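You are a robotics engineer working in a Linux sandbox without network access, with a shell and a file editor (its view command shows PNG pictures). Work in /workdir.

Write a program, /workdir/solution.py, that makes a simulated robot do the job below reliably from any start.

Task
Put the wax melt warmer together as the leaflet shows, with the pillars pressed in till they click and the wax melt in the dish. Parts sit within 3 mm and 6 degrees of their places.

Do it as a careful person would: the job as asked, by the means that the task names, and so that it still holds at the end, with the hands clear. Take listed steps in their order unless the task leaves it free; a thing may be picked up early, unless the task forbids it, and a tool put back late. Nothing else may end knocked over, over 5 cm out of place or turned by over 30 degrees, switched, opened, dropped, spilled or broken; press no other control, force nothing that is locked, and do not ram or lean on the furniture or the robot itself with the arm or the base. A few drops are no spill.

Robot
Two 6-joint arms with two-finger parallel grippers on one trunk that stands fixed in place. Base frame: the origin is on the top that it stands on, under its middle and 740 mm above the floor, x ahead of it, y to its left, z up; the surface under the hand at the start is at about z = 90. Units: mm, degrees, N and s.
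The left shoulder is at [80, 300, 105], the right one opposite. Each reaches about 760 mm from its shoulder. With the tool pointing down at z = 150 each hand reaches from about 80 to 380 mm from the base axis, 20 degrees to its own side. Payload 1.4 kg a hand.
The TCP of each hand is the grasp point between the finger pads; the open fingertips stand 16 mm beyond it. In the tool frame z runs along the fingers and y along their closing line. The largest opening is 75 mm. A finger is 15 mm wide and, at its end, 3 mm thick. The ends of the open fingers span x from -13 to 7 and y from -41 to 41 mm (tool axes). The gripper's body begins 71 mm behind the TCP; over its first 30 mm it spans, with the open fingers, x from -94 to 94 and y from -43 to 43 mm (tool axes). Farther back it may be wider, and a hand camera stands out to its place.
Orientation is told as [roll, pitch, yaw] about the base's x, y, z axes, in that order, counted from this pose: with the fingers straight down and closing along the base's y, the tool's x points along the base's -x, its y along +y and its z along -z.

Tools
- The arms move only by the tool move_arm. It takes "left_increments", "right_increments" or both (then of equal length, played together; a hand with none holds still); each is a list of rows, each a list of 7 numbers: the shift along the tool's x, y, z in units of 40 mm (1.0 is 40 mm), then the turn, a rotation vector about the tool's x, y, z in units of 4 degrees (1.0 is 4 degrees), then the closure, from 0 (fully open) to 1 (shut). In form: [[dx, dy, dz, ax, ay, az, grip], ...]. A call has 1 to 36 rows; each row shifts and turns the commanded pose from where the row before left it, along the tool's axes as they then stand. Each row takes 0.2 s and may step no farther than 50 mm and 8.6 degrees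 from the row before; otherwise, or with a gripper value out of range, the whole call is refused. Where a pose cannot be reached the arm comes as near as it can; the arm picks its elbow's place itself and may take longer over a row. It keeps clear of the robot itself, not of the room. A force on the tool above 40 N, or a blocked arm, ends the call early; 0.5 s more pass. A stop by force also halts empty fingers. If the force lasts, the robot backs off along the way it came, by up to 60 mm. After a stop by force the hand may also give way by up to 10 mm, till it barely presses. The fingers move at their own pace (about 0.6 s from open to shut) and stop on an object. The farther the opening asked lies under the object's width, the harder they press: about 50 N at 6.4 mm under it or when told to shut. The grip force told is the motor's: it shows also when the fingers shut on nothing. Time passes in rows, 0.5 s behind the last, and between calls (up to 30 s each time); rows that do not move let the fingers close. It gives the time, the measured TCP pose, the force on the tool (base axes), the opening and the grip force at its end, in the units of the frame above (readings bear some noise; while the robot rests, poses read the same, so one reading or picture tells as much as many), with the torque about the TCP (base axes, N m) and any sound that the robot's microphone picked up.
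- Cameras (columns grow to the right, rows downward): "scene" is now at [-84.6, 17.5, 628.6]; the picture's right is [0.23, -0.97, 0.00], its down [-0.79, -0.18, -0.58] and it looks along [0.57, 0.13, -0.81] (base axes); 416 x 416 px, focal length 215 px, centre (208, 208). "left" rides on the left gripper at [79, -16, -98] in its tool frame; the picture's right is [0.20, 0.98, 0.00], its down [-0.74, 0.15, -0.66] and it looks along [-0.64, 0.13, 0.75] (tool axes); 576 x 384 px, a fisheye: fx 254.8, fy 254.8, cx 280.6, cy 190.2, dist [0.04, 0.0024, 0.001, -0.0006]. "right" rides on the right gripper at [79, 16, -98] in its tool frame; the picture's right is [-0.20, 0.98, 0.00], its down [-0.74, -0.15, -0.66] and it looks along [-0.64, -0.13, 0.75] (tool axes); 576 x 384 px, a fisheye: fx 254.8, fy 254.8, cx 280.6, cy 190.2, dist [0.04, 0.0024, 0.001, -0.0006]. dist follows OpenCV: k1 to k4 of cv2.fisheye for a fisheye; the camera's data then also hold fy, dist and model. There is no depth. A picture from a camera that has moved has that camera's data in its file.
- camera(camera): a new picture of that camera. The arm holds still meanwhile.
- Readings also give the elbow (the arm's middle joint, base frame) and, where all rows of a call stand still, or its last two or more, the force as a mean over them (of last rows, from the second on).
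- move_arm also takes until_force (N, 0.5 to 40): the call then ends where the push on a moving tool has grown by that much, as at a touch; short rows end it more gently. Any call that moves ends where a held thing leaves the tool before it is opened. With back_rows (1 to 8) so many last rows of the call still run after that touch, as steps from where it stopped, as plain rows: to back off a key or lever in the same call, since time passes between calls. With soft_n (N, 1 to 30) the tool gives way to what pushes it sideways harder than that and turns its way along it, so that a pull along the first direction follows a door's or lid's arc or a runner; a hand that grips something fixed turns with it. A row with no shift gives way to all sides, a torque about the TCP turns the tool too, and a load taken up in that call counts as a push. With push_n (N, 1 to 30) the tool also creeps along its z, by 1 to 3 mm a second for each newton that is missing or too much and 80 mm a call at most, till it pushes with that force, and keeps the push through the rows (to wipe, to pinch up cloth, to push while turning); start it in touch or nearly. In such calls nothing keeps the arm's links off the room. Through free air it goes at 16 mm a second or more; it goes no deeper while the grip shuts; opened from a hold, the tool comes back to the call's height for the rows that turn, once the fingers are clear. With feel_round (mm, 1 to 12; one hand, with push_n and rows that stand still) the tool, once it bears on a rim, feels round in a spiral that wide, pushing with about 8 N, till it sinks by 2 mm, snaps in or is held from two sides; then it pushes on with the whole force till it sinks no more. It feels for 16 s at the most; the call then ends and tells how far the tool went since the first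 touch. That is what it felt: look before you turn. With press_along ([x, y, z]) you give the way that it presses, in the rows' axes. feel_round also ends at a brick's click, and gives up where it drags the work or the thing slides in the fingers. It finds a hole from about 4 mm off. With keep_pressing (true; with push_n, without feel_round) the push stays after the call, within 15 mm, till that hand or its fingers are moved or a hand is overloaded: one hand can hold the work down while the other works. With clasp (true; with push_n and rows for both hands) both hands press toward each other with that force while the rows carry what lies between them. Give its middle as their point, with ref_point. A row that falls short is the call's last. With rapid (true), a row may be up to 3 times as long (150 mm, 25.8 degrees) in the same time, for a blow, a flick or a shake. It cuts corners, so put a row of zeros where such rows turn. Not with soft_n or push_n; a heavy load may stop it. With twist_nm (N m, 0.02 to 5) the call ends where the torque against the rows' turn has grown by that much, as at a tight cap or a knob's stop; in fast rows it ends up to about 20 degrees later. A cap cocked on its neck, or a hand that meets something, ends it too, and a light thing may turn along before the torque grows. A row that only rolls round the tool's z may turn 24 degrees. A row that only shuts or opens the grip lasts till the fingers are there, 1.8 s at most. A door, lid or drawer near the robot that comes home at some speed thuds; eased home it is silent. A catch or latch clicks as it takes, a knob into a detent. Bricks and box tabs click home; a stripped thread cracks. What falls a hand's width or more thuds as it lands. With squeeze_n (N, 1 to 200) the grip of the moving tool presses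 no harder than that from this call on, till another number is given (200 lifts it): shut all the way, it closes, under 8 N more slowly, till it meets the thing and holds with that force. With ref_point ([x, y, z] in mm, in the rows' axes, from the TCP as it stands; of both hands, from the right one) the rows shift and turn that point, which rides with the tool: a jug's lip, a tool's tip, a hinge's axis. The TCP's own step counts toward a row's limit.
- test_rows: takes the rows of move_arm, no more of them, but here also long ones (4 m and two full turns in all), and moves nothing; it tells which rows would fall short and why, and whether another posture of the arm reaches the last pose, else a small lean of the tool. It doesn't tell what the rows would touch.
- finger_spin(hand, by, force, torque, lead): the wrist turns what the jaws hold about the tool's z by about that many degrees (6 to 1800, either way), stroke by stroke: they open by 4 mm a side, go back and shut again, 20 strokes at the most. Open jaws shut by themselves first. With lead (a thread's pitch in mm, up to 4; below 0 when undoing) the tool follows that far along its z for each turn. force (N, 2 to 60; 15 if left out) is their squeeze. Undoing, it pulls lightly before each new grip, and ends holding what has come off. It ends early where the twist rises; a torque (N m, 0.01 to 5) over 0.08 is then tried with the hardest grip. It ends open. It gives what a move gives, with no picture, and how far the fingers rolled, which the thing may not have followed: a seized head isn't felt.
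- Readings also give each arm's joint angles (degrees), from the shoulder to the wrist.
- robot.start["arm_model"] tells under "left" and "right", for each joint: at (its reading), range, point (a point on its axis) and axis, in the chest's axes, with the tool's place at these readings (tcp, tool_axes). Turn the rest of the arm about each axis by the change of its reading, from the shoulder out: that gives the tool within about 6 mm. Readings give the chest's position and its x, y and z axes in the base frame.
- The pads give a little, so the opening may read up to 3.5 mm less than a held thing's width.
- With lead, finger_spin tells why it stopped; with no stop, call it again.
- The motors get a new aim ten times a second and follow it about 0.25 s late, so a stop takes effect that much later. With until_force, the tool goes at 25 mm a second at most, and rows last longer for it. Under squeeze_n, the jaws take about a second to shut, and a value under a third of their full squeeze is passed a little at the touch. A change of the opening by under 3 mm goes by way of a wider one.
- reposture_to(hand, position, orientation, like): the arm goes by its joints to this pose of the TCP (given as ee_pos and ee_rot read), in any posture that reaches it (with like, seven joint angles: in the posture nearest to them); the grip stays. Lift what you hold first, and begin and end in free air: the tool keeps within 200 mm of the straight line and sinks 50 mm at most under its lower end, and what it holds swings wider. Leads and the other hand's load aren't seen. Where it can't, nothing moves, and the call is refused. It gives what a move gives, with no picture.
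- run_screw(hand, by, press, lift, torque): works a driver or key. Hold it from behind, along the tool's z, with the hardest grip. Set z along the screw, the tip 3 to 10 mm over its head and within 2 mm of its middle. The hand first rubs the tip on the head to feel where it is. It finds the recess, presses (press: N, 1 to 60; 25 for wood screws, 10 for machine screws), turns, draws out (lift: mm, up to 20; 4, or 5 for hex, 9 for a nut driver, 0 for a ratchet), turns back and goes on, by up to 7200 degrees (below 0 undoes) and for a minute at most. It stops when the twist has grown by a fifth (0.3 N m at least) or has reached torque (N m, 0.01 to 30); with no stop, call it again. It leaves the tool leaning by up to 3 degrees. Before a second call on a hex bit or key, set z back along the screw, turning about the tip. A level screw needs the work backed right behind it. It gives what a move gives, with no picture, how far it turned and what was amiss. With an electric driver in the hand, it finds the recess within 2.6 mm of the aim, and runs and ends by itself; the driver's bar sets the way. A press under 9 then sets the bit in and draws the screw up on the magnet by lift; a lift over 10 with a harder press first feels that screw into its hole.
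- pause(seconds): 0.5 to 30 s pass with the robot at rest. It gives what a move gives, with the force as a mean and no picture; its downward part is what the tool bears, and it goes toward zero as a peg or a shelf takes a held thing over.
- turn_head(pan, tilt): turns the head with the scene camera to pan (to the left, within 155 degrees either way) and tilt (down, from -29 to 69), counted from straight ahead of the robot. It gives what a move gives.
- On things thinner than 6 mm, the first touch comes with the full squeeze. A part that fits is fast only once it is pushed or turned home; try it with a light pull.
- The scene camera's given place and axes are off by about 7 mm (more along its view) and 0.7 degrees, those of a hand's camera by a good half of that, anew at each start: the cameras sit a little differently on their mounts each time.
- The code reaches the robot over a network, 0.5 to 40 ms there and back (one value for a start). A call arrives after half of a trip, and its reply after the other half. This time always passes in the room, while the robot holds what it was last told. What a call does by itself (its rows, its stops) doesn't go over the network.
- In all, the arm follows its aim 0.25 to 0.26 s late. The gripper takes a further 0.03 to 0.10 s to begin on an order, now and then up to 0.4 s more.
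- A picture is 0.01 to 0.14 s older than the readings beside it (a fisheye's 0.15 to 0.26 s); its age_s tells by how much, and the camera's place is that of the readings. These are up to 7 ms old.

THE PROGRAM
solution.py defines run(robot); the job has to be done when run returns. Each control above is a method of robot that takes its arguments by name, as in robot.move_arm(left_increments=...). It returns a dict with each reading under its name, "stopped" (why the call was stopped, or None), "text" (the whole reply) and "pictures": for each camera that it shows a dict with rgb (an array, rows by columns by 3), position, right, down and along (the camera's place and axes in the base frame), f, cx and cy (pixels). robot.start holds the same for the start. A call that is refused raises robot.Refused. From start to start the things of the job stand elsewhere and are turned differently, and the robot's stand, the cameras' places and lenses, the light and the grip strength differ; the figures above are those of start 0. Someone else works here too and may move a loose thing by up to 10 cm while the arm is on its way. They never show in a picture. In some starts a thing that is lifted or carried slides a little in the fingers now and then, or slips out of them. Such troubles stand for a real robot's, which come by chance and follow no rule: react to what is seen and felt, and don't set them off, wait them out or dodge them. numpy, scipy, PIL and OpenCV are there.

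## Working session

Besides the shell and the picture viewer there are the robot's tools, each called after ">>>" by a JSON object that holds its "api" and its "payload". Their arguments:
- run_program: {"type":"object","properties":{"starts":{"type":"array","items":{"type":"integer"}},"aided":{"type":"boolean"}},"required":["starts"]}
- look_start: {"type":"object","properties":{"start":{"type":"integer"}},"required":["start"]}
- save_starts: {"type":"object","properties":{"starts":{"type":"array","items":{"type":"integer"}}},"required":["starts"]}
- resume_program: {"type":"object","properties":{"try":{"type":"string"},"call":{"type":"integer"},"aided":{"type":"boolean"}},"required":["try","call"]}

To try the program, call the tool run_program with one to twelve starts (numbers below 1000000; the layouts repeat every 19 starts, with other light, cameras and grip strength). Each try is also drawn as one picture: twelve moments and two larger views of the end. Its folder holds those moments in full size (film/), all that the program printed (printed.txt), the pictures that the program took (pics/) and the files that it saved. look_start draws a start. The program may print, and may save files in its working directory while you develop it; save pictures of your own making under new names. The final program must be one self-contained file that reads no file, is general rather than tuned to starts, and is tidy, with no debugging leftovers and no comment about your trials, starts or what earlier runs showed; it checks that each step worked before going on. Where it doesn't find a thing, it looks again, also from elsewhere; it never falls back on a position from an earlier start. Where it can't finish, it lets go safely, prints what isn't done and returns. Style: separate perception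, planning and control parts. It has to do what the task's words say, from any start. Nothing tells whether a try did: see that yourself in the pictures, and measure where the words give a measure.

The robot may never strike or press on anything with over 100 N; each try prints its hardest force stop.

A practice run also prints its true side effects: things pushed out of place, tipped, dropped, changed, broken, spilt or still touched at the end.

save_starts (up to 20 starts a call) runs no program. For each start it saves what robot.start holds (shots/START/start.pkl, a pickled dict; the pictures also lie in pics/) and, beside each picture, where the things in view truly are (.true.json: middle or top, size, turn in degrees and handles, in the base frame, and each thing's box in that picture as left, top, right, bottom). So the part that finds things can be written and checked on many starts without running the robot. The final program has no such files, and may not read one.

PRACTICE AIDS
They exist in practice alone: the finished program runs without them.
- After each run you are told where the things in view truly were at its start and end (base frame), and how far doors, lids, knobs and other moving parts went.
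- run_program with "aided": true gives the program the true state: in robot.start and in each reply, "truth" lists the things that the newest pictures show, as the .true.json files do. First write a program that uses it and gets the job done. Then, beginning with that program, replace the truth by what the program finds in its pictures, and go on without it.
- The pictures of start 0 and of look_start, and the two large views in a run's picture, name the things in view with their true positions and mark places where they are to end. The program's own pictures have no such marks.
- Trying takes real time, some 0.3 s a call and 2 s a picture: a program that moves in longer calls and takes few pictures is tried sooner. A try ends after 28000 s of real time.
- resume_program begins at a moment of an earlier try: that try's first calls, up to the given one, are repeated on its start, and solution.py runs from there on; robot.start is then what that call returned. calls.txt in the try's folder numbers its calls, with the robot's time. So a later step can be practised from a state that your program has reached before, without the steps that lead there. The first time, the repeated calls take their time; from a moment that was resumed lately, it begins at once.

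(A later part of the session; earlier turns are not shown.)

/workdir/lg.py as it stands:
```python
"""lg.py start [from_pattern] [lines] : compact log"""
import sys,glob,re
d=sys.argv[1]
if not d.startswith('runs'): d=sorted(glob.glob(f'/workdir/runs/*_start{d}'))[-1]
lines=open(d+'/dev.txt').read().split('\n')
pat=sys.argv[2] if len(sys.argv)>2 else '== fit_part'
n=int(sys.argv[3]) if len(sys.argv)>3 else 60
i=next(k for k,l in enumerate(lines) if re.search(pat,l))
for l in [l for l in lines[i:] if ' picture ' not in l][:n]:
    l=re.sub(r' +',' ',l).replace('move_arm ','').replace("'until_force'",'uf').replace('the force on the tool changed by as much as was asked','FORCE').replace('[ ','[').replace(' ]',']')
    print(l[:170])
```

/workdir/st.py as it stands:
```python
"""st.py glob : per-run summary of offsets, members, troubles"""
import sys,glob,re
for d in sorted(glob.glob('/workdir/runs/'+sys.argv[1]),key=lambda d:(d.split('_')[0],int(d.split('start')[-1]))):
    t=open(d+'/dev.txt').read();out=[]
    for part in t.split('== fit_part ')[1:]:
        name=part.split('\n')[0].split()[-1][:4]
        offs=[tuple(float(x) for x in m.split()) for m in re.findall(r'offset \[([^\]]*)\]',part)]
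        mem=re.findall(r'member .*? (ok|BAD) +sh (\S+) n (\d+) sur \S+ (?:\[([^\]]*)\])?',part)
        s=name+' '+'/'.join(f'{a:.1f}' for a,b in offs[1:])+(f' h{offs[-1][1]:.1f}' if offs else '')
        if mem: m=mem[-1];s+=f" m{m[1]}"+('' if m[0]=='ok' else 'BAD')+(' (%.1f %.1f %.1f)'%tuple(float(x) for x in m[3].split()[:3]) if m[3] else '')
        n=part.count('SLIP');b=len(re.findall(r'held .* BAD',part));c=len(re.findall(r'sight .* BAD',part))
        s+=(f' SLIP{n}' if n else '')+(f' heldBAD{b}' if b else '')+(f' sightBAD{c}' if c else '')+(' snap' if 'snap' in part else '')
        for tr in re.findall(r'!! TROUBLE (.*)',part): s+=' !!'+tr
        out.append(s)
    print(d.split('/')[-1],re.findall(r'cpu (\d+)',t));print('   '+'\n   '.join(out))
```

>>> {"api": "run_program", "payload": {"starts": [19,101,105,240,241,242,243,244,245,246,247,248]}}

```text
start 19: the program ran to its end; ended at 674 s after 469 calls; force stops 0; side effects: none; picture: runs/024_start19/film.png
truly, at the start (base frame, mm): slate base middle [151.0, 174.0, 11.0], turned -15.0 degrees; tealight middle [440.0, 365.0, 8.0], turned 94.0 degrees; dish ring middle [289.0, 40.0, 5.0], turned -89.0 degrees; melt dish middle [500.0, -48.0, 16.0], turned 100.0 degrees; wax melt middle [337.0, 184.0, 10.0], turned 149.0 degrees; brass pillar middle [501.0, 282.0, 60.0], turned -105.0 degrees; brass pillar middle [489.0, 238.0, 60.0], turned -105.0 degrees; brass pillar middle [478.0, 195.0, 60.0], turned -105.0 degrees; pillar rack middle [489.0, 238.0, 11.0], turned -105.0 degrees; warmer leaflet middle [672.0, 183.0, 133.0], turned -135.0 degrees; second window handle middle [555.0, -263.0, 487.0], turned to 0.0 degrees (shut 0.0, open 90.0)
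truly, at the end (base frame, mm): slate base middle [151.0, 174.0, 11.0], turned -16.0 degrees; dish ring middle [151.0, 174.0, 105.0], turned -135.0 degrees; melt dish middle [152.0, 174.0, 114.0], turned 131.0 degrees; wax melt middle [153.0, 172.0, 123.0], turned 146.0 degrees; brass pillar middle [163.0, 215.0, 60.0], turned -101.0 degrees; brass pillar middle [110.0, 163.0, 60.0], turned -126.0 degrees; second window handle middle [555.0, -263.0, 487.0], turned to 0.0 degrees (shut 0.0, open 90.0)
truly, parts that move: second window handle turns from 0 (shut) to 90 (open) degrees: 0 at the start, 0 to 0 on the way, 0 at the end
Trouble: the dish ring slipped out of the fingers.
Trouble: the dish ring does not go into its place.
Trouble: the dish ring does not go into its place.
The warmer is put together.

start 101: the program ran to its end; ended at 621 s after 438 calls; force stops 0; side effects: none; picture: runs/024_start101/film.png
truly, at the start (base frame, mm): slate base middle [506.0, -217.0, 11.0], turned 83.0 degrees; tealight middle [269.0, 335.0, 8.0], turned 54.0 degrees; dish ring middle [240.0, -50.0, 5.0], turned 96.0 degrees; melt dish middle [379.0, -81.0, 16.0], turned -122.0 degrees; wax melt middle [374.0, 395.0, 10.0], turned 94.0 degrees; brass pillar middle [378.0, 211.0, 60.0], turned -63.0 degrees; brass pillar middle [399.0, 171.0, 60.0], turned -63.0 degrees; brass pillar middle [419.0, 131.0, 60.0], turned -63.0 degrees; pillar rack middle [399.0, 171.0, 11.0], turned -63.0 degrees; warmer leaflet middle [617.0, 309.0, 133.0], turned -89.0 degrees
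truly, at the end (base frame, mm): slate base middle [506.0, -217.0, 11.0], turned 84.0 degrees; tealight middle [506.0, -217.0, 25.0], turned -99.0 degrees; dish ring middle [506.0, -216.0, 105.0], turned 84.0 degrees; melt dish middle [507.0, -217.0, 114.0], turned -147.0 degrees; wax melt middle [507.0, -217.0, 123.0], turned -58.0 degrees; brass pillar middle [463.0, -212.0, 60.0], turned -109.0 degrees; brass pillar middle [523.0, -256.0, 60.0], turned -116.0 degrees; brass pillar middle [532.0, -182.0, 60.0], turned -106.0 degrees; pillar rack middle [398.0, 170.0, 11.0], turned -62.0 degrees; warmer leaflet middle [617.0, 309.0, 133.0], turned -89.0 degrees
truly, parts that move: second window handle turns from 0 (shut) to 90 (open) degrees: 0 at the start, 0 to 0 on the way, 0 at the end
Trouble: the brass pillar slipped out of the fingers.
The warmer is put together.

start 105: the program ran to its end; ended at 310 s after 241 calls; force stops 0; side effects: none; picture: runs/024_start105/film.png
truly, at the start (base frame, mm): slate base middle [241.0, 165.0, 11.0], turned -47.0 degrees; tealight middle [364.0, 277.0, 8.0], turned 108.0 degrees; dish ring middle [84.0, -88.0, 5.0], turned 49.0 degrees; melt dish middle [413.0, -61.0, 16.0], turned -86.0 degrees; wax melt middle [242.0, 376.0, 10.0], turned -78.0 degrees; brass pillar middle [474.0, 154.0, 60.0], turned -124.0 degrees; brass pillar middle [449.0, 117.0, 60.0], turned -124.0 degrees; brass pillar middle [424.0, 80.0, 60.0], turned -124.0 degrees; pillar rack middle [449.0, 117.0, 11.0], turned -124.0 degrees; warmer leaflet middle [655.0, 88.0, 133.0], turned -139.0 degrees; second window handle middle [520.0, -299.0, 487.0], turned to 0.0 degrees (shut 0.0, open 90.0)
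truly, at the end (base frame, mm): slate base middle [241.0, 165.0, 11.0], turned -47.0 degrees; tealight middle [241.0, 166.0, 25.0], turned 77.0 degrees; dish ring middle [242.0, 165.0, 105.0], turned 74.0 degrees; melt dish middle [242.0, 166.0, 114.0], turned -132.0 degrees; wax melt middle [242.0, 166.0, 123.0], turned -137.0 degrees; brass pillar middle [200.0, 177.0, 60.0], turned -130.0 degrees; brass pillar middle [273.0, 195.0, 60.0], turned -126.0 degrees; second window handle middle [520.0, -299.0, 487.0], turned to 0.0 degrees (shut 0.0, open 90.0)
truly, parts that move: second window handle turns from 0 (shut) to 90 (open) degrees: 0 at the start, 0 to 0 on the way, 0 at the end
The warmer is put together.

start 240: the program ran to its end; ended at 319 s after 256 calls; force stops 0; side effects: none; picture: runs/024_start240/film.png
truly, at the start (base frame, mm): slate base middle [308.0, 307.0, 11.0], turned -79.0 degrees; tealight middle [340.0, 156.0, 8.0], turned 37.0 degrees; dish ring middle [219.0, 97.0, 5.0], turned 22.0 degrees; melt dish middle [301.0, -53.0, 16.0], turned -88.0 degrees; wax melt middle [462.0, 384.0, 10.0], turned 53.0 degrees; brass pillar middle [562.0, 342.0, 60.0], turned -128.0 degrees; brass pillar middle [534.0, 307.0, 60.0], turned -128.0 degrees; brass pillar middle [506.0, 272.0, 60.0], turned -128.0 degrees; second window handle middle [555.0, -193.0, 487.0], turned to 0.0 degrees (shut 0.0, open 90.0)
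truly, at the end (base frame, mm): slate base middle [308.0, 307.0, 11.0], turned -79.0 degrees; tealight middle [308.0, 308.0, 25.0], turned 66.0 degrees; dish ring middle [308.0, 307.0, 105.0], turned 40.0 degrees; melt dish middle [308.0, 308.0, 114.0], turned -29.0 degrees; wax melt middle [308.0, 308.0, 123.0], turned 73.0 degrees; brass pillar middle [280.0, 340.0, 60.0], turned -124.0 degrees; brass pillar middle [294.0, 267.0, 60.0], turned -122.0 degrees
truly, parts that move: second window handle turns from 0 (shut) to 90 (open) degrees: 0 at the start, 0 to 0 on the way, 0 at the end
The warmer is put together.

start 241: the program ran to its end; ended at 308 s after 236 calls; force stops 0; side effects: none; picture: runs/024_start241/film.png
truly, at the start (base frame, mm): slate base middle [271.0, 321.0, 11.0], turned -147.0 degrees; tealight middle [284.0, 81.0, 8.0], turned -176.0 degrees; dish ring middle [116.0, 86.0, 5.0], turned -145.0 degrees; melt dish middle [338.0, 6.0, 16.0], turned -63.0 degrees; wax melt middle [402.0, 372.0, 10.0], turned 66.0 degrees; brass pillar middle [475.0, 346.0, 60.0], turned -119.0 degrees; brass pillar middle [454.0, 306.0, 60.0], turned -119.0 degrees; brass pillar middle [432.0, 267.0, 60.0], turned -119.0 degrees; pillar rack middle [454.0, 306.0, 11.0], turned -119.0 degrees; warmer leaflet middle [640.0, 258.0, 133.0], turned -134.0 degrees
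truly, at the end (base frame, mm): slate base middle [271.0, 321.0, 11.0], turned -147.0 degrees; tealight middle [270.0, 321.0, 25.0], turned -125.0 degrees; dish ring middle [271.0, 321.0, 105.0], turned -27.0 degrees; melt dish middle [271.0, 322.0, 114.0], turned -10.0 degrees; wax melt middle [271.0, 321.0, 123.0], turned 15.0 degrees; brass pillar middle [228.0, 319.0, 60.0], turned -88.0 degrees; brass pillar middle [294.0, 285.0, 60.0], turned -108.0 degrees; second window handle middle [555.0, -263.0, 487.0], turned to 0.0 degrees (shut 0.0, open 90.0); pillar rack middle [454.0, 306.0, 11.0], turned -119.0 degrees
truly, parts that move: second window handle turns from 0 (shut) to 90 (open) degrees: 0 at the start, 0 to 0 on the way, 0 at the end
The warmer is put together.

start 242: the program ran to its end; ended at 592 s after 421 calls; force stops 0; side effects: none; picture: runs/024_start242/film.png
truly, at the start (base frame, mm): slate base middle [504.0, 475.0, 11.0], turned 48.0 degrees; tealight middle [341.0, 378.0, 8.0], turned -16.0 degrees; dish ring middle [295.0, 99.0, 5.0], turned -58.0 degrees; melt dish middle [420.0, -15.0, 16.0], turned 6.0 degrees; wax melt middle [354.0, 240.0, 10.0], turned -155.0 degrees; brass pillar middle [464.0, 359.0, 60.0], turned -142.0 degrees; brass pillar middle [429.0, 331.0, 60.0], turned -142.0 degrees; brass pillar middle [394.0, 303.0, 60.0], turned -142.0 degrees; pillar rack middle [429.0, 331.0, 11.0], turned -142.0 degrees; warmer leaflet middle [628.0, 229.0, 133.0], turned -137.0 degrees; second window handle middle [555.0, -193.0, 487.0], turned to 0.0 degrees (shut 0.0, open 90.0)
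truly, at the end (base frame, mm): slate base middle [504.0, 475.0, 11.0], turned 48.0 degrees; tealight middle [505.0, 476.0, 25.0], turned 49.0 degrees; dish ring middle [504.0, 475.0, 105.0], turned 48.0 degrees; melt dish middle [504.0, 476.0, 114.0], turned 62.0 degrees; wax melt middle [504.0, 477.0, 123.0], turned -136.0 degrees; brass pillar middle [495.0, 433.0, 60.0], turned -131.0 degrees; brass pillar middle [473.0, 504.0, 60.0], turned -136.0 degrees; pillar rack middle [429.0, 331.0, 11.0], turned -142.0 degrees; second window handle middle [555.0, -193.0, 487.0], turned to 0.0 degrees (shut 0.0, open 90.0)
truly, parts that move: second window handle turns from 0 (shut) to 90 (open) degrees: 0 at the start, 0 to 0 on the way, 0 at the end
Trouble: the place of the dish ring is out of the left hand's reach.
Trouble: the melt dish slipped out of the fingers.
The warmer is put together.

start 243: the program ran to its end; ended at 415 s after 281 calls; force stops 0; side effects: none; picture: runs/024_start243/film.png
truly, at the start (base frame, mm): slate base middle [261.0, -1.0, 11.0], turned 164.0 degrees; tealight middle [369.0, 437.0, 8.0], turned 49.0 degrees; dish ring middle [346.0, 165.0, 5.0], turned -23.0 degrees; melt dish middle [138.0, 196.0, 16.0], turned 81.0 degrees; wax melt middle [453.0, 345.0, 10.0], turned -24.0 degrees; brass pillar middle [521.0, 309.0, 60.0], turned -114.0 degrees; brass pillar middle [503.0, 268.0, 60.0], turned -114.0 degrees; brass pillar middle [484.0, 227.0, 60.0], turned -114.0 degrees; pillar rack middle [503.0, 268.0, 11.0], turned -114.0 degrees; warmer leaflet middle [632.0, 118.0, 133.0], turned -135.0 degrees; second window handle middle [520.0, -228.0, 487.0], turned to 0.0 degrees (shut 0.0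, open 90.0)
truly, at the end (base frame, mm): slate base middle [261.0, -1.0, 11.0], turned 164.0 degrees; dish ring middle [262.0, -1.0, 105.0], turned -76.0 degrees; melt dish middle [263.0, 0.0, 114.0], turned -19.0 degrees; wax melt middle [262.0, 0.0, 123.0], turned -87.0 degrees; brass pillar middle [232.0, 30.0, 60.0], turned -174.0 degrees; brass pillar middle [303.0, 10.0, 60.0], turned -146.0 degrees; pillar rack middle [503.0, 268.0, 11.0], turned -114.0 degrees; second window handle middle [520.0, -228.0, 487.0], turned to 0.0 degrees (shut 0.0, open 90.0); warmer leaflet middle [632.0, 118.0, 133.0], turned -135.0 degrees
truly, parts that move: second window handle turns from 0 (shut) to 90 (open) degrees: 0 at the start, 0 to 0 on the way, 0 at the end
Trouble: the right arm does not get there.
The warmer is put together.

start 244: the program ran to its end; ended at 311 s after 247 calls; force stops 0; side effects: none; picture: runs/024_start244/film.png
truly, at the start (base frame, mm): slate base middle [325.0, 163.0, 11.0], turned 159.0 degrees; tealight middle [600.0, 328.0, 8.0], turned 161.0 degrees; dish ring middle [156.0, 2.0, 5.0], turned 52.0 degrees; melt dish middle [311.0, -28.0, 16.0], turned -137.0 degrees; wax melt middle [443.0, 294.0, 10.0], turned 89.0 degrees; brass pillar middle [562.0, 224.0, 60.0], turned -131.0 degrees; brass pillar middle [532.0, 190.0, 60.0], turned -131.0 degrees; brass pillar middle [503.0, 156.0, 60.0], turned -131.0 degrees; pillar rack middle [532.0, 190.0, 11.0], turned -131.0 degrees; warmer leaflet middle [718.0, 129.0, 133.0], turned -134.0 degrees; second window handle middle [555.0, -263.0, 487.0], turned to 0.0 degrees (shut 0.0, open 90.0)
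truly, at the end (base frame, mm): slate base middle [325.0, 163.0, 11.0], turned 159.0 degrees; tealight middle [325.0, 164.0, 25.0], turned 130.0 degrees; dish ring middle [325.0, 163.0, 105.0], turned 38.0 degrees; melt dish middle [325.0, 164.0, 114.0], turned -112.0 degrees; wax melt middle [326.0, 163.0, 123.0], turned 56.0 degrees; brass pillar middle [298.0, 197.0, 60.0], turned -147.0 degrees; brass pillar middle [309.0, 123.0, 60.0], turned -138.0 degrees
truly, parts that move: second window handle turns from 0 (shut) to 90 (open) degrees: 0 at the start, 0 to 0 on the way, 0 at the end
The warmer is put together.

start 245: the program ran to its end; ended at 338 s after 253 calls; force stops 0; side effects: none; picture: runs/024_start245/film.png
truly, at the start (base frame, mm): slate base middle [169.0, -97.0, 11.0], turned -110.0 degrees; tealight middle [175.0, 115.0, 8.0], turned -33.0 degrees; dish ring middle [421.0, -81.0, 5.0], turned 125.0 degrees; melt dish middle [342.0, -269.0, 16.0], turned 119.0 degrees; wax melt middle [264.0, 174.0, 10.0], turned 145.0 degrees; brass pillar middle [372.0, 224.0, 60.0], turned -87.0 degrees; brass pillar middle [375.0, 179.0, 60.0], turned -87.0 degrees; brass pillar middle [377.0, 134.0, 60.0], turned -87.0 degrees; warmer leaflet middle [551.0, 236.0, 133.0], turned -92.0 degrees; pillar rack middle [375.0, 179.0, 11.0], turned -87.0 degrees
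truly, at the end (base frame, mm): slate base middle [170.0, -97.0, 11.0], turned -109.0 degrees; tealight middle [170.0, -96.0, 25.0], turned -50.0 degrees; dish ring middle [170.0, -97.0, 105.0], turned 130.0 degrees; melt dish middle [170.0, -97.0, 114.0], turned 172.0 degrees; wax melt middle [170.0, -96.0, 123.0], turned 139.0 degrees; brass pillar middle [210.0, -111.0, 60.0], turned -160.0 degrees; brass pillar middle [137.0, -125.0, 60.0], turned -162.0 degrees; brass pillar middle [162.0, -55.0, 60.0], turned -134.0 degrees
The warmer is put together.

start 246: the program ran to its end; ended at 322 s after 259 calls; force stops 0; side effects: none; picture: runs/024_start246/film.png
truly, at the start (base frame, mm): slate base middle [380.0, 177.0, 11.0], turned -125.0 degrees; tealight middle [216.0, 420.0, 8.0], turned 179.0 degrees; dish ring middle [183.0, 182.0, 5.0], turned -133.0 degrees; melt dish middle [234.0, 13.0, 16.0], turned 28.0 degrees; wax melt middle [257.0, 349.0, 10.0], turned -45.0 degrees; brass pillar middle [501.0, 344.0, 60.0], turned -144.0 degrees; brass pillar middle [465.0, 317.0, 60.0], turned -144.0 degrees; second window handle middle [555.0, -193.0, 487.0], turned to 0.0 degrees (shut 0.0, open 90.0); pillar rack middle [501.0, 344.0, 11.0], turned -144.0 degrees
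truly, at the end (base frame, mm): slate base middle [380.0, 177.0, 11.0], turned -125.0 degrees; tealight middle [380.0, 177.0, 25.0], turned 120.0 degrees; dish ring middle [380.0, 177.0, 105.0], turned -126.0 degrees; melt dish middle [381.0, 177.0, 114.0], turned 66.0 degrees; wax melt middle [381.0, 177.0, 123.0], turned -80.0 degrees; brass pillar middle [341.0, 159.0, 60.0], turned 177.0 degrees; brass pillar middle [384.0, 220.0, 60.0], turned 176.0 degrees; brass pillar middle [415.0, 152.0, 60.0], turned 175.0 degrees; pillar rack middle [498.0, 344.0, 11.0], turned -145.0 degrees; second window handle middle [555.0, -193.0, 487.0], turned to 0.0 degrees (shut 0.0, open 90.0)
truly, parts that move: second window handle turns from 0 (shut) to 90 (open) degrees: 0 at the start, 0 to 0 on the way, 0 at the end
The warmer is put together.

start 247: the program ran to its end; ended at 486 s after 319 calls; force stops 0; side effects: none; picture: runs/024_start247/film.png
truly, at the start (base frame, mm): slate base middle [151.0, 174.0, 11.0], turned -15.0 degrees; tealight middle [440.0, 365.0, 8.0], turned 94.0 degrees; dish ring middle [289.0, 40.0, 5.0], turned -89.0 degrees; melt dish middle [500.0, -48.0, 16.0], turned 100.0 degrees; wax melt middle [337.0, 184.0, 10.0], turned 149.0 degrees; brass pillar middle [501.0, 282.0, 60.0], turned -105.0 degrees; brass pillar middle [489.0, 238.0, 60.0], turned -105.0 degrees; brass pillar middle [478.0, 195.0, 60.0], turned -105.0 degrees; pillar rack middle [489.0, 238.0, 11.0], turned -105.0 degrees; warmer leaflet middle [672.0, 183.0, 133.0], turned -135.0 degrees; second window handle middle [555.0, -263.0, 487.0], turned to 0.0 degrees (shut 0.0, open 90.0)
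truly, at the end (base frame, mm): slate base middle [151.0, 174.0, 11.0], turned -16.0 degrees; dish ring middle [152.0, 174.0, 105.0], turned -135.0 degrees; melt dish middle [151.0, 175.0, 114.0], turned 134.0 degrees; wax melt middle [151.0, 174.0, 123.0], turned 161.0 degrees; brass pillar middle [163.0, 215.0, 60.0], turned -99.0 degrees; brass pillar middle [110.0, 163.0, 60.0], turned -126.0 degrees; second window handle middle [555.0, -263.0, 487.0], turned to 0.0 degrees (shut 0.0, open 90.0)
truly, parts that move: second window handle turns from 0 (shut) to 90 (open) degrees: 0 at the start, 0 to 0 on the way, 0 at the end
Trouble: the melt dish slipped out of the fingers.
The warmer is put together.

start 248: the program ran to its end; ended at 334 s after 257 calls; force stops 0; side effects: none; picture: runs/024_start248/film.png
truly, at the start (base frame, mm): slate base middle [207.0, 450.0, 11.0], turned -92.0 degrees; tealight middle [312.0, 339.0, 8.0], turned -91.0 degrees; dish ring middle [257.0, 147.0, 5.0], turned 153.0 degrees; melt dish middle [158.0, -30.0, 16.0], turned 49.0 degrees; wax melt middle [476.0, 384.0, 10.0], turned 151.0 degrees; brass pillar middle [423.0, 332.0, 60.0], turned -134.0 degrees; brass pillar middle [392.0, 300.0, 60.0], turned -134.0 degrees; brass pillar middle [361.0, 267.0, 60.0], turned -134.0 degrees; pillar rack middle [392.0, 300.0, 11.0], turned -134.0 degrees; warmer leaflet middle [635.0, 183.0, 133.0], turned -149.0 degrees
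truly, at the end (base frame, mm): slate base middle [207.0, 450.0, 11.0], turned -93.0 degrees; tealight middle [207.0, 450.0, 25.0], turned 3.0 degrees; dish ring middle [207.0, 450.0, 105.0], turned -92.0 degrees; melt dish middle [207.0, 450.0, 114.0], turned 163.0 degrees; wax melt middle [207.0, 449.0, 123.0], turned -177.0 degrees; brass pillar middle [183.0, 413.0, 60.0], turned -85.0 degrees; brass pillar middle [187.0, 488.0, 60.0], turned -111.0 degrees; pillar rack middle [392.0, 300.0, 11.0], turned -134.0 degrees; warmer leaflet middle [635.0, 183.0, 133.0], turned -149.0 degrees
truly, parts that move: second window handle turns from 0 (shut) to 90 (open) degrees: 0 at the start, 0 to 0 on the way, 0 at the end
The warmer is put together.
```

```bash
cd /workdir; python3 st.py '024_start19' ; python3 st.py '024_start24[237]'; ls runs/024_start19 runs/024_start19/film | head -30
```

```text
024_start19 ['137']
   teal 1.5/0.9/0.7 h-0.0 m1.00 (-0.1 -0.2 -0.1)
   pill 0.5 h15.0 m0.86 (-0.0 0.4 0.0) snap
   pill 1.7/0.6 h15.9 m0.86 (-0.1 -0.2 -0.2) snap
   pill 1.4/0.4 h14.2 m0.98 (0.2 0.3 -0.0) snap
   ring  sightBAD5 !!the dish ring slipped out of the fingers !!the left arm was stopped: stopped in row 3 (left hand): the held thing left the tool; the commanded pose is now the measured one
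   ring 0.6/1.0/0.9/1.9/1.1/0.5/0.6/0.4/1.3/0.6/0.1 h8.4 SLIP1 sightBAD6 !!the dish ring does not go into its place
   ring 1.4/0.2/0.4/0.4/1.3/0.4/0.6/0.9/1.4/0.4/0.6 h8.9 sightBAD5 !!the dish ring does not go into its place
   ring 
   ring 0.7/0.2 h0.1 m0.89 (0.0 0.0 -0.1)
   dish 1.7/0.4/0.6 h0.8 m0.89 (0.1 0.3 0.2)
   melt 0.7/0.3/1.4 h0.4 m0.83 (-1.8 0.7 0.4) heldBAD2
024_start242 ['113']
   teal 0.8/2.1 h0.0 m0.98 (-0.6 0.4 -0.3)
   pill 3.2/1.9/2.6/1.6/1.2 h0.9 m0.86 (-0.5 0.1 -0.2) snap
   pill 3.0/0.2 h14.8 m0.96 (-1.0 0.3 -0.0) snap
   pill 1.8/0.6/2.5 h1.3 m0.96 (-1.3 0.5 -0.1) snap
   ring 2.5/7.6/1.3/4.0 h12.8 sightBAD8 !!the place of the dish ring is out of the left hand's reach
   ring 
   ring 1.0/1.5/0.1/0.4 h1.1 m0.75 (0.1 -0.0 -0.0)
   dish  sightBAD1 !!the melt dish slipped out of the fingers
   dish 3.0/0.9/0.7/0.4 h0.8 m0.95 (-0.4 -0.2 0.2)
   melt 1.3/22.5/4.0/4.0/1.9/1.1/0.2/3.3/1.2/1.2/0.5/1.5 h-0.1 m0.89 (-0.4 -1.3 -0.0)
024_start243 ['56']
   teal 0.6/0.7 h-0.5 m1.00 (0.2 0.1 0.0)
   pill 0.9 h16.8 m0.96 (-0.6 0.6 -0.0) snap
   pill 0.5 h13.8 m1.00 (0.1 0.5 -0.2) snap !!there is no room for the right hand
   pill 1.7/0.3 h14.7 m0.94 (-0.2 0.3 -0.1) SLIP1 snap
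   ring 1.4/0.6/0.4 h0.4 m0.97 (0.1 -0.1 0.1)
   dish  sightBAD5 !!the right arm does not get there
   dish 0.6/0.3 h0.9 m0.97 (-0.4 -0.4 0.3)
   melt 0.5/0.4/0.5 h-0.5 m0.90 (-0.3 -0.2 0.2) heldBAD2
024_start247 ['99']
   teal 0.8/0.6 h0.4 m1.00 (0.4 0.1 0.3)
   pill 1.7/1.1/0.5 h13.6 m0.99 (-0.1 0.4 -0.3) snap
   pill 1.4/0.4 h14.3 m0.92 (-0.5 1.4 0.1) snap
   pill 2.4/0.7 h13.9 m0.96 (0.0 0.4 -0.1) snap
   ring 0.4/0.6 h0.1 m0.84 (0.0 0.0 -0.1)
   dish  sightBAD4 !!the melt dish slipped out of the fingers
   dish 0.8/0.4 h0.6 m0.86 (0.0 -0.0 0.2)
   melt 1.3/0.8/1.3/1.1/0.7/0.1 h-0.5 m0.84 (0.3 -0.2 0.0) heldBAD4
runs/024_start19:
calls.txt
dev.txt
film
film.png
log.pkl
pics
printed.txt
solution.py

runs/024_start19/film:
00_0s.png
01_18s.png
02_74s.png
03_100s.png
04_133s.png
05_171s.png
06_234s.png
07_288s.png
08_379s.png
09_457s.png
10_605s.png
11_674s.png
```

```bash
cd /workdir; python3 lg.py 19 'slipped out' 150 | cut -c1-150 | grep -v guess | sed -n 1,125p
```

```text
!! TROUBLE the dish ring slipped out of the fingers
== survey
#160 left n=5 t=222.9 [299.9, 66.3, 41.9] F [-0.6, -0.6, 0.6] w 0.1 38.8 stopped in row 3 (left hand): the held thing left the tool; the commanded pos
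!! TROUBLE the left arm was stopped: stopped in row 3 (left hand): the held thing left the tool; the commanded pose is now the measured one
#161 left n=6 t=224.7 [300.4, 69.1, 161.5] F [-1.7, 1.4, -0.7] w 0.1 38.9 
#162 left n=1 t=225.8 [301.0, 68.8, 162.0] F [1.0, -0.4, 0.2] w 75.1 0.1 
#163 right n=3 t=226.9 [254.0, -298.3, 182.4] F [-0.8, 1.7, 0.3] w 74.9 0.0 
#164 left n=29 t=233.4 [76.8, 498.5, 193.9] F [1.0, 1.4, 2.4] w 75.1 0.0 
#167 left n=10 t=237.0 [189.4, 453.7, 188.5] F [-0.2, -0.2, -1.0] w 75.1 0.1 
#170 left n=11 t=240.9 [258.6, 333.9, 186.2] F [1.2, 1.1, 0.9] w 75.1 0.0 
#173 left n=10 t=244.6 [240.3, 212.6, 188.2] F [-0.7, 1.1, -0.5] w 75.1 0.0 
#176 left n=9 t=248.1 [160.6, 125.1, 187.7] F [0.9, -0.5, -0.2] w 75.1 0.0 
#179 left n=12 t=252.2 [258.0, 261.7, 187.7] F [-0.3, -0.6, -0.8] w 75.1 0.1 
#182 right n=12 t=256.2 [185.6, -151.4, 185.1] F [-1.7, -0.9, -1.3] w 74.9 0.0 
#185 right n=10 t=260.1 [252.1, -264.8, 183.3] F [-0.1, 0.3, 0.1] w 74.9 0.1 
 sight #166 leaflet ok sh 0.96 n 104 sur 1.6 [515.08 126.36 2.25] yaw -134.9 tilt 0.3
 sight #181 leaflet ok sh 0.96 n 104 sur 1.5 [515.44 126.4 2.05] yaw -134.8 tilt 0.3
 sight #178 slate base ok sh 0.98 n 214 sur 1.1 [145.03 172.73 -0.08] yaw -134.5 tilt 0.1
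 sight #175 slate base ok sh 0.99 n 95 sur 2.6 [144.11 172.99 0.19] yaw -134.8 tilt 0.1
 sight #172 slate base BAD sh 0.00 n 0 sur 0.0 
 sight #169 slate base BAD sh 0.00 n 0 sur 0.0 
 sight #184 slate base ok sh 0.97 n 253 sur 1.6 [143.81 172.82 0.31] yaw -134.5 tilt 0.0
 sight #187 slate base BAD sh 0.00 n 0 sur 0.0 
 sight #181 slate base ok sh 1.00 n 263 sur 1.6 [143.53 173.37 -0.61] yaw -134.6 tilt 0.1
 sight #166 slate base ok sh 1.00 n 263 sur 1.3 [143.58 173.21 -0.32] yaw -134.6 tilt 0.1
 sight #172 pillar rack ok sh 0.98 n 44 sur 1.3 [482.28 242.8 1.15] yaw -103.5 tilt 0.2
 sight #175 pillar rack ok sh 1.00 n 42 sur 1.2 [481.9 241.63 0.94] yaw -103.7 tilt 0.2
 sight #169 pillar rack ok sh 1.00 n 47 sur 1.1 [482.1 244.05 0.19] yaw -103.4 tilt 0.1
 sight #178 pillar rack ok sh 0.99 n 73 sur 2.3 [482.72 243.68 2.12] yaw -103.5 tilt 0.3
 sight #184 pillar rack ok sh 1.00 n 48 sur 1.0 [482.87 242.56 0.96] yaw -103.6 tilt 0.1
 sight #187 pillar rack ok sh 1.00 n 74 sur 0.9 [480.47 244.44 0.75] yaw -103.4 tilt 0.1
 sight #181 pillar rack ok sh 1.00 n 61 sur 0.4 [482.36 243.11 0.27] yaw -103.5 tilt 0.1
 sight #166 pillar rack ok sh 1.00 n 74 sur 0.5 [482.64 243.23 -0.24] yaw -103.5 tilt 0.1
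 sight #175 wax melt ok sh 1.00 n 46 sur 0.4 [329.21 185.83 -0.16] yaw 162.1 tilt 0.0
 sight #172 wax melt ok sh 1.00 n 48 sur 0.8 [329.26 186.83 -0.38] yaw 162.2 tilt 0.1
 sight #178 wax melt ok sh 1.00 n 47 sur 0.8 [330.15 186.42 0.32] yaw 162.2 tilt 0.1
 sight #169 wax melt BAD sh 0.00 n 0 sur 0.0 
 sight #184 wax melt no fit 
 sight #187 wax melt ok sh 1.00 n 47 sur 0.8 [328.42 186.36 -0.69] yaw 162.2 tilt 0.1
 sight #181 wax melt ok sh 1.00 n 47 sur 0.3 [330.12 186.04 -0.72] yaw 162.1 tilt 0.0
 sight #166 wax melt ok sh 1.00 n 47 sur 0.2 [330.11 186.16 -0.69] yaw 162.1 tilt 0.0
 sight #187 melt dish no fit 
 sight #184 melt dish no fit 
 sight #175 melt dish no fit 
 sight #178 melt dish no fit 
 sight #172 melt dish ok sh 1.00 n 87 sur 0.6 [497.11 -44.27 -0.63] yaw 174.0 tilt 0.1
 sight #169 melt dish BAD sh 0.00 n 0 sur 0.0 
 sight #181 melt dish ok sh 1.00 n 89 sur 0.5 [498.44 -45.16 0.92] yaw 174.1 tilt 0.1
 sight #166 melt dish ok sh 1.00 n 89 sur 0.4 [498.29 -45.13 0.86] yaw 174.1 tilt 0.1
== hunt dish ring 
#188 right n=21 t=269.0 [289.2, 20.1, 112.6] F [-2.8, -3.6, -1.4] w 74.9 0.1 
 sight #190 slate base ok sh 0.94 n 232 sur 2.4 [144.48 172.1 0.27] yaw -134.6 tilt 0.0
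 sight #190 pillar rack ok sh 1.00 n 49 sur 1.4 [483.29 242.02 0.02] yaw -103.7 tilt 0.0
 sight #190 wax melt ok sh 1.00 n 35 sur 1.6 [330.81 185. -0.79] yaw 162.0 tilt 0.1
 sight #190 melt dish ok sh 1.00 n 88 sur 1.0 [496.17 -45.82 0.29] yaw 174.0 tilt 0.0
#191 right n=14 t=274.1 [155.6, 118.4, 208.5] F [0.3, -5.3, -4.2] w 74.9 0.0 
 sight #193 slate base ok sh 0.95 n 228 sur 1.5 [144.54 173.13 0.5] yaw -134.6 tilt 0.1
 sight #193 pillar rack ok sh 1.00 n 74 sur 1.0 [482.21 243.07 0.69] yaw -103.6 tilt 0.1
 sight #193 wax melt ok sh 1.00 n 48 sur 0.6 [330.02 185.55 -0.28] yaw 162.1 tilt 0.1
#194 right n=28 t=281.8 [253.1, -299.0, 183.4] F [-2.2, 0.6, -1.1] w 74.9 0.1 
#195 left n=28 t=288.0 [297.1, 15.1, 119.7] F [-2.1, 4.1, -2.3] w 75.1 0.1 
 sight #197 melt dish ok sh 1.00 n 87 sur 2.7 [496.26 -41.8 1.19] yaw 174.3 tilt 0.2
#198 left n=12 t=292.2 [305.9, 31.2, 116.6] F [2.0, -2.0, 1.3] w 75.1 0.2 
 sight #200 pillar rack ok sh 1.00 n 74 sur 2.0 [481.33 244.98 0.61] yaw -103.5 tilt 0.2
 sight #200 wax melt ok sh 1.00 n 47 sur 1.0 [328.7 186.65 0.11] yaw 162.2 tilt 0.1
 sight #200 melt dish ok sh 1.00 n 21 sur 1.1 [495.7 -43.19 -0.74] yaw 174.2 tilt 0.1
#201 left n=12 t=296.7 [292.5, 43.3, 117.1] F [0.9, -1.4, 0.4] w 75.1 0.0 
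 sight #203 slate base ok sh 0.92 n 131 sur 2.5 [142.73 172.72 -0.08] yaw -134.7 tilt 0.1
 sight #203 pillar rack no fit 
 sight #203 wax melt ok sh 1.00 n 48 sur 1.4 [328.61 185.22 -0.68] yaw 162.1 tilt 0.1
 sight #203 melt dish no fit 
#204 left n=14 t=301.6 [137.2, 216.1, 214.0] F [-1.0, -0.4, 1.7] w 75.1 0.1 
 sight #206 slate base ok sh 0.93 n 165 sur 2.9 [144.43 174.32 -1.11] yaw -134.9 tilt 0.3
 sight #206 pillar rack ok sh 1.00 n 74 sur 1.2 [481.38 244.13 0.33] yaw -103.6 tilt 0.1
 sight #206 wax melt ok sh 1.00 n 47 sur 1.1 [329.15 187.19 -0.5] yaw 162.3 tilt 0.1
 sight #206 melt dish ok sh 1.00 n 80 sur 1.3 [495.31 -43.23 -1.82] yaw 174.1 tilt 0.2
#207 left n=34 t=310.5 [78.2, 496.6, 192.1] F [0.9, -1.5, -1.4] w 75.1 0.0 
 HUNT dish ring reach 200.0 at [284. 41. 0.]: 0.55 mid [283.3 42.3 3.8] axis [-0. -0. -1.]
== fit_part dish ring
 move ('left', array([283., 42., 8.]), array([144., 173., 100.]))
== take left dish ring dish ring
#208 left n=1 t=341.4 [78.2, 496.9, 192.3] F [-0.1, -0.1, 0.9] w 41.8 0.0 
#209 left n=36 t=349.3 [232.8, 37.8, 99.4] F [-0.8, 1.7, 1.2] w 41.8 0.1 
#210 left n=2 t=350.2 [250.6, 11.1, 67.2] F [-0.9, 2.0, -1.0] w 41.8 0.2 
 sight #212 dish ring ok sh 0.98 n 161 sur 1.4 mid [282.9 41.7 4.3] axis [-0. 0. -1.]
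#213 left n=1 t=352.6 [250.6, 11.0, 67.3] F [-0.7, 2.2, 0.2] w 41.8 0.2 
#214 left n=6 t=354.4 [306.5, 63.7, 65.3] F [-1.8, 2.8, -0.1] w 41.8 0.0 
 sight #216 dish ring ok sh 0.97 n 163 sur 1.3 mid [282.7 42.2 4.1] axis [-0. 0. -1.]
 how [-34. 5. -1. 0.]
#217 left n=5 t=357.5 {uf: 20.0} [309.3, 63.4, 33.1] F [0.5, 0.4, 1.7] w 41.8 0.1 
 sight #219 dish ring ok sh 0.65 n 104 sur 2.2 mid [282.5 43.1 5.] axis [0. 0. -1.]
#220 left n=2 t=359.8 {uf: 20.0} [309.8, 62.0, 21.3] F [0.2, -0.2, 0.9] w 41.8 0.1 
 sight #222 dish ring ok sh 0.70 n 100 sur 1.0 mid [283.4 41.9 4.4] axis [-0. 0. -1.]
#223 left n=2 t=362.1 {'squeeze_n': 45.0} [308.6, 61.7, 20.4] F [1.9, -1.7, 1.4] w 30.3 49.7 
#224 left n=3 t=363.2 [308.9, 61.8, 35.0] F [-0.9, 0.3, -3.2] w 30.3 50.0 
 held dish ring ok sh 0.70 n 102 sur 2.4 [-0.74 1. -0.97 -0.63 0.09 -2.53]
== put left dish ring
#227 left n=16 t=368.5 [179.0, 195.2, 145.0] F [0.2, -2.2, -0.2] w 30.3 50.1 
 held dish ring ok sh 0.72 n 104 sur 2.6 [-0.77 1.07 -1.1 -0.61 0.45 -2.56]
 sight #229 slate base ok sh 0.65 n 39 sur 1.0 [143.74 173.51 -0.08] yaw -134.6 tilt 0.1
 offset [2.54 24.94]
#230 left n=3 t=371.2 [176.9, 193.7, 132.6] F [0.0, -1.6, -0.4] w 30.3 49.8 
 held dish ring ok sh 0.67 n 98 sur 2.5 [-0.74 1.03 -1.06 -0.65 0.31 -2.5]
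 sight #232 slate base ok sh 0.64 n 32 sur 1.1 [143.63 173.14 0.17] yaw -134.7 tilt 0.1
 offset [0.64 12.41]
#233 left n=5 t=374.0 {uf: 11.0} [177.1, 191.9, 128.4] F [2.5, 0.9, 2.8] w 30.3 50.4 stopped in row 4 (left hand): FORCE; the comman 
 held dish ring ok sh 0.70 n 102 sur 2.8 [-0.79 1.06 -1.16 -0.57 1.03 -2.59]
 sight #236 slate base ok sh 0.67 n 34 sur 2.1 [142.76 172.7 0.16] yaw -134.8 tilt 0.2
 offset [1.02 8.49]
#237 left n=3 t=377.5 [177.1, 192.2, 144.0] F [-1.1, -0.6, -4.0] w 30.3 49.9 
#238 left n=1 t=378.3 [176.9, 192.0, 144.4] F [-0.2, -0.4, -1.6] w 30.3 49.3 
 held dish ring ok sh 0.71 n 103 sur 2.7 [-0.83 1.04 -1.14 -0.6 1.01 -2.52]
 sight #240 slate base ok sh 0.76 n 50 sur 2.0 [143.16 172.98 -0.16] yaw -134.7 tilt 0.1
 offset [0.9 24.59]
#241 left n=2 t=380.7 [175.6, 194.0, 132.2] F [-1.1, -0.1, -1.0] w 30.3 50.1 
 held dish ring ok sh 0.70 n 101 sur 2.8 [-0.79 1.07 -1.16 -0.58 1.02 -2.51]
 sight #243 slate base ok sh 0.67 n 30 sur 0.8 [143.67 173.16 0.09] yaw -134.7 tilt 0.1
 offset [1.92 12.01]
#244 left n=3 t=383.3 [178.0, 193.7, 132.5] F [0.1, -0.3, -1.0] w 30.3 50.0 
 held dish ring ok sh 0.69 n 100 sur 2.8 [-0.8 1.09 -1.2 -0.59 1.12 -2.55]
 sight #246 slate base ok sh 0.80 n 43 sur 1.0 [143.74 173.33 0.04] yaw -134.6 tilt 0.1
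 offset [1.14 12.46]
#247 left n=2 t=385.8 [177.1, 192.4, 132.7] F [-0.5, 0.3, -1.1] w 30.3 49.8 
 held dish ring ok sh 0.68 n 98 sur 2.8 [-0.77 1.09 -1.19 -0.58 1.1 -2.55]
 sight #249 slate base ok sh 0.65 n 34 sur 1.4 [143.25 172.88 0.12] yaw -134.7 tilt 0.1
```

```bash
cd /workdir; export OMP_NUM_THREADS=1; cat sv.py | head -40; rm -f v/sv.png; python3 sv.py 19 222,226,236 280 230 400 300 1.3
```

```text
"""usage: sv.py run_dir n1,n2,.. [cx cy w h k] [plain]  -> v/sv.png"""
import sys,pickle,cv2,numpy as np,glob
d=sys.argv[1]
if not d.startswith('runs'): d=sorted(glob.glob(f'runs/*_start{d}'))[-1]
L=pickle.load(open(d+'/log.pkl','rb'))
ns=[int(x) for x in sys.argv[2].split(',')]
plain='plain' in sys.argv
a=[x for x in sys.argv[3:] if x!='plain']
cx,cy,w,h,k=(map(float,a[:5]) if len(a)>=5 else (288,192,576,384,1))
ims=[]
for n in ns:
    pics=L['calls'][n][2]['pictures'];p=list(pics.values())[0]
    im=cv2.imdecode(p['rgb'],1)[...,::-1].copy()
    x0,y0=int(max(cx-w/2,0)),int(max(cy-h/2,0))
    im=cv2.resize(im[y0:y0+int(h),x0:x0+int(w)],None,fx=k,fy=k,interpolation=cv2.INTER_CUBIC)
    if not plain:
        last={}
        for f in L['fits']:
            if f[0]==n: last[f[1]]=f
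        for _,name,ok,px,m in last.values():
            for q,mm in zip(px,m):
                c=tuple((((q-(x0,y0))+.5)*k-.5).round().astype(int))
                cv2.circle(im,c,1 if k>=2 else 0,((0,255,0) if ok else (255,255,0)) if mm else (0,0,255),-1)
    cv2.putText(im,str(n),(3,14),0,.5,(0,0,255),1);ims.append(im)
H=max(i.shape[0] for i in ims);W=max(i.shape[1] for i in ims)
cols=max(1,min(len(ims),1400//W));rows=-(-len(ims)//cols)
out=np.zeros((rows*H,cols*W,3),np.uint8)
for i,im in enumerate(ims): out[i//cols*H:i//cols*H+im.shape[0],i%cols*W:i%cols*W+im.shape[1]]=im
cv2.imwrite('v/sv.png',out);print(out.shape)
(780, 1040, 3)
```

View /workdir/v/sv.png

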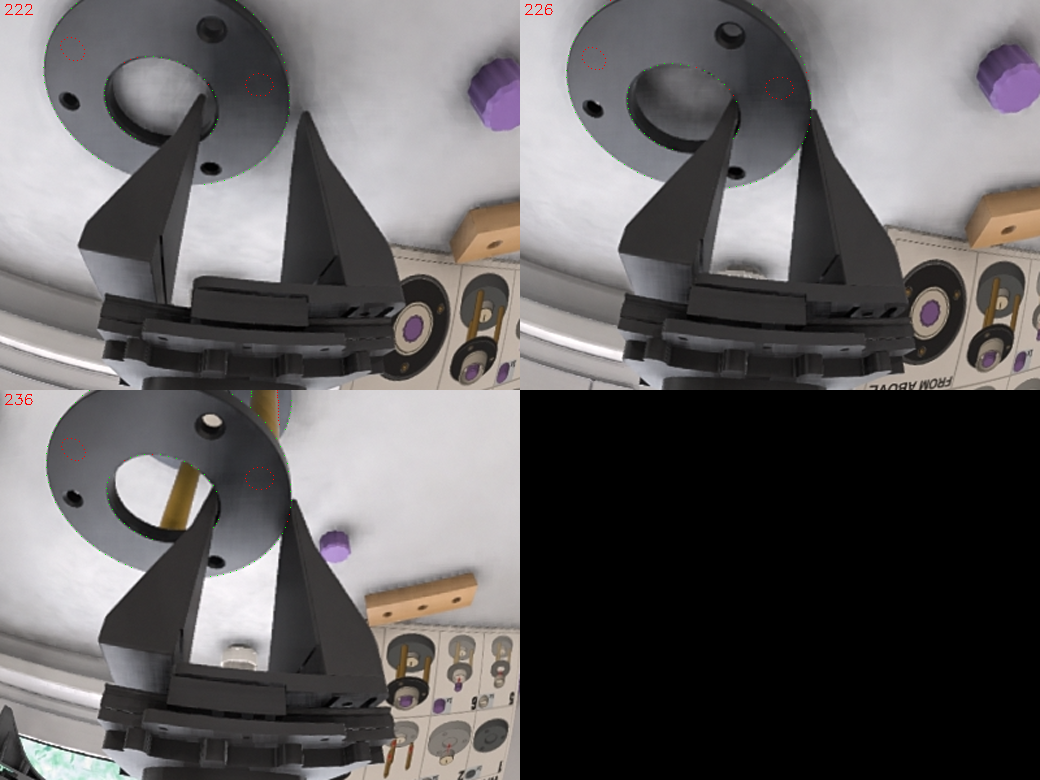

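```bash
cd /workdir; python3 lg.py 19 'put left wax' 40 | cut -c1-140; echo; python3 lg.py 242 'put left dish ring' 42 | cut -c1-190
```

```text
== put left wax melt
#451 left n=17 t=652.1 [147.9, 162.3, 174.1] F [0.6, -1.8, 1.9] w 27.8 11.5 
 held wax melt ok sh 0.94 n 44 sur 3.6 [1.49 0.03 1.53 0.06 0.49 -0.01]
 sight #453 slate base ok sh 0.77 n 145 sur 0.9 [143.95 173.63 -0.36] yaw -134.6 tilt 0.1
 offset [3.98 30.83]
#454 left n=2 t=654.5 [150.7, 162.4, 164.2] F [-1.2, 0.2, 0.9] w 27.8 12.0 
 held wax melt ok sh 0.94 n 44 sur 3.6 [1.45 0.03 1.53 0.05 0.61 -0.01]
 sight #456 slate base ok sh 0.79 n 152 sur 1.6 [144.51 173.99 -0.15] yaw -134.4 tilt 0.1
 offset [0.73 20.6]
#457 left n=3 t=657.1 [150.9, 161.5, 148.2] F [-0.3, -0.8, 1.1] w 27.8 11.6 
 held wax melt BAD sh 0.37 n 17 sur 2.0 [1.45 0.03 1.53 0.05 0.61 -0.01]
 sight #459 slate base ok sh 0.81 n 154 sur 1.2 [144.36 174.07 0.07] yaw -134.5 tilt 0.0
 offset [0.35 4.47]
#460 left n=3 t=660.1 {uf: 11.0} [151.2, 160.7, 144.3] F [-0.9, 2.2, 0.8] w 27.8 12.7 stopped in row 3 (left hand): FORCE; the comman 
 held wax melt BAD sh 0.40 n 19 sur 1.5 [1.45 0.03 1.53 0.05 0.61 -0.01]
 sight #463 slate base ok sh 0.80 n 155 sur 0.4 [144.02 173.7 -0.01] yaw -134.7 tilt 0.0
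 offset [1.35 0.41]
#464 left n=1 t=663.4 [150.3, 160.9, 144.4] F [0.5, 0.5, 0.6] w 33.8 0.1 
#465 left n=5 t=665.0 [148.2, 166.1, 184.5] F [-0.6, 0.6, -1.3] w 33.8 0.0 
 sight #467 slate base ok sh 0.78 n 206 sur 1.1 [144.06 173.61 -0.2] yaw -134.5 tilt 0.1
 member wax melt ok sh 0.83 n 39 sur 2.2 [-1.79 0.74 0.4 -0.05 -0.05 0.]
== withdraw
#468 left n=1 t=667.5 [148.1, 166.0, 184.5] F [-0.3, 0.2, 0.2] w 74.8 0.0 
#469 left n=29 t=673.9 [75.6, 497.0, 193.8] F [0.2, -1.6, -1.9] w 74.8 0.0 
model left [2.66 2.5 -3.25 -0.07 -1.29 0.02 -0.96 0.68 -0.89 2.84 -0.44 3.37 0. 0.27 1.07 -0.46 0.72 0. 3.64 -1.99 -7.22 -0.53 -0.06 -0.13]
model right [-0.89 -2.88 -1.07 0.16 -1.17 0.02 0.95 0.67 0.13 0.23 0.67 -0.57 0. 0.36 -0.46 -0.11 0.65 0. -3.29 1.14 -3.17 0.08 0.18 0.37]
cpu 137.264769652


== put left dish ring
#183 left n=34 t=240.6 [474.4, 508.1, 148.2] F [-5.7, -2.2, -4.3] w 30.2 41.5 
 held dish ring ok sh 0.76 n 126 sur 3.4 [0.26 1.36 -0.51 -1.34 -4.35 -0.99]
 sight #185 slate base ok sh 0.78 n 73 sur 1.4 [491.17 482.81 -0.41] yaw 167.8 tilt 0.1
 offset [1.07 23.11]
#186 left n=3 t=243.5 [476.3, 509.6, 134.9] F [-3.8, -2.4, -4.3] w 30.2 42.2 
 held dish ring ok sh 0.75 n 122 sur 3.4 [0.04 1.39 -0.48 -1.28 -4.39 -0.65]
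 sight #188 slate base ok sh 0.63 n 45 sur 1.4 [491.34 483.36 -0.4] yaw 167.8 tilt 0.0
 offset [2.47 11.72]
#189 left n=4 t=246.8 [479.2, 513.7, 137.8] F [-6.6, -3.7, -5.9] w 30.2 41.2 
 held dish ring ok sh 0.73 n 118 sur 3.4 [0.03 1.33 -0.44 -1.33 -4.48 -0.68]
 sight #191 slate base ok sh 0.73 n 69 sur 1.7 [490.92 482.64 0.32] yaw 168.0 tilt 0.1
 offset [7.57 13.37]
#192 left n=4 t=249.8 [474.2, 508.4, 136.1] F [7.4, 3.3, 0.0] w 30.2 41.2 
 held dish ring ok sh 0.76 n 125 sur 3.4 [-0.02 1.42 -0.51 -1.25 -4.38 -0.57]
 sight #194 slate base ok sh 0.69 n 46 sur 1.3 [490.32 482.7 -0.58] yaw 167.8 tilt 0.2
 offset [1.33 10.96]
#195 left n=4 t=252.8 [476.6, 511.7, 137.0] F [4.6, 1.1, -1.5] w 30.2 41.6 
 held dish ring ok sh 0.73 n 122 sur 3.4 [0.09 1.39 -0.47 -1.28 -4.45 -0.75]
 sight #197 slate base ok sh 0.64 n 48 sur 1.6 [489.83 482.77 -0.58] yaw 167.8 tilt 0.2
 offset [3.97 12.76]
!! TROUBLE the place of the dish ring is out of the left hand's reach
== survey
#198 left n=3 t=255.8 [472.5, 508.9, 167.3] F [4.9, 2.5, -0.6] w 30.2 42.2 
#199 right n=3 t=257.0 [257.4, -302.4, 188.5] F [-1.0, 0.3, -2.1] w 75.0 0.0 
#200 left n=22 t=262.0 [78.9, 498.6, 194.5] F [-0.1, 1.7, 0.0] w 30.2 41.6 
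#203 left n=10 t=265.7 [195.5, 454.3, 188.3] F [-0.5, 1.3, -0.8] w 30.2 41.9 
 held dish ring ok sh 0.80 n 132 sur 3.5 [0.27 1.4 -0.63 -1.32 -4.39 -1.]
#206 left n=10 t=269.7 [264.4, 328.1, 187.6] F [-0.3, 0.2, -0.2] w 30.2 41.6 
 held dish ring ok sh 0.87 n 144 sur 3.6 [0.25 1.45 -0.74 -1.06 -4.46 -0.92]
#209 left n=9 t=273.6 [242.8, 207.8, 187.4] F [1.2, -0.4, -0.4] w 30.2 41.9 
 held dish ring ok sh 0.90 n 150 sur 3.7 [0.35 1.37 -0.83 -1.43 -4.5 -1.09]
#212 left n=10 t=277.6 [158.4, 116.3, 188.1] F [-0.8, 0.6, -2.3] w 30.2 41.6 
 held dish ring ok sh 0.87 n 146 sur 3.6 [0.27 1.41 -0.67 -1.31 -4.46 -1.06]
#215 left n=11 t=282.2 [263.7, 257.5, 183.9] F [2.4, -0.9, 1.2] w 30.2 41.3 
#218 right n=12 t=286.3 [193.7, -147.3, 188.9] F [0.4, 0.0, -0.6] w 75.0 0.0 
#221 right n=9 t=290.1 [253.9, -266.6, 183.9] F [-2.3, 0.6, -2.1] w 75.0 0.0 
 sight #202 leaflet ok sh 0.99 n 107 sur 2.1 [461.59 178.38 2.85] yaw -137.5 tilt 0.4
 sight #217 leaflet ok sh 1.00 n 104 sur 1.7 [462.04 178.29 2.56] yaw -137.5 tilt 0.3
 sight #205 slate base ok sh 0.99 n 220 sur 2.6 [493.27 480.09 0.82] yaw 167.7 tilt 0.2
 sight #208 slate base ok sh 0.96 n 50 sur 0.7 [491.94 481.64 0.46] yaw 167.8 tilt 0.1
 sight #211 slate base ok sh 0.99 n 288 sur 1.6 [491.5 482.37 -0.03] yaw 168.2 tilt 0.2
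```

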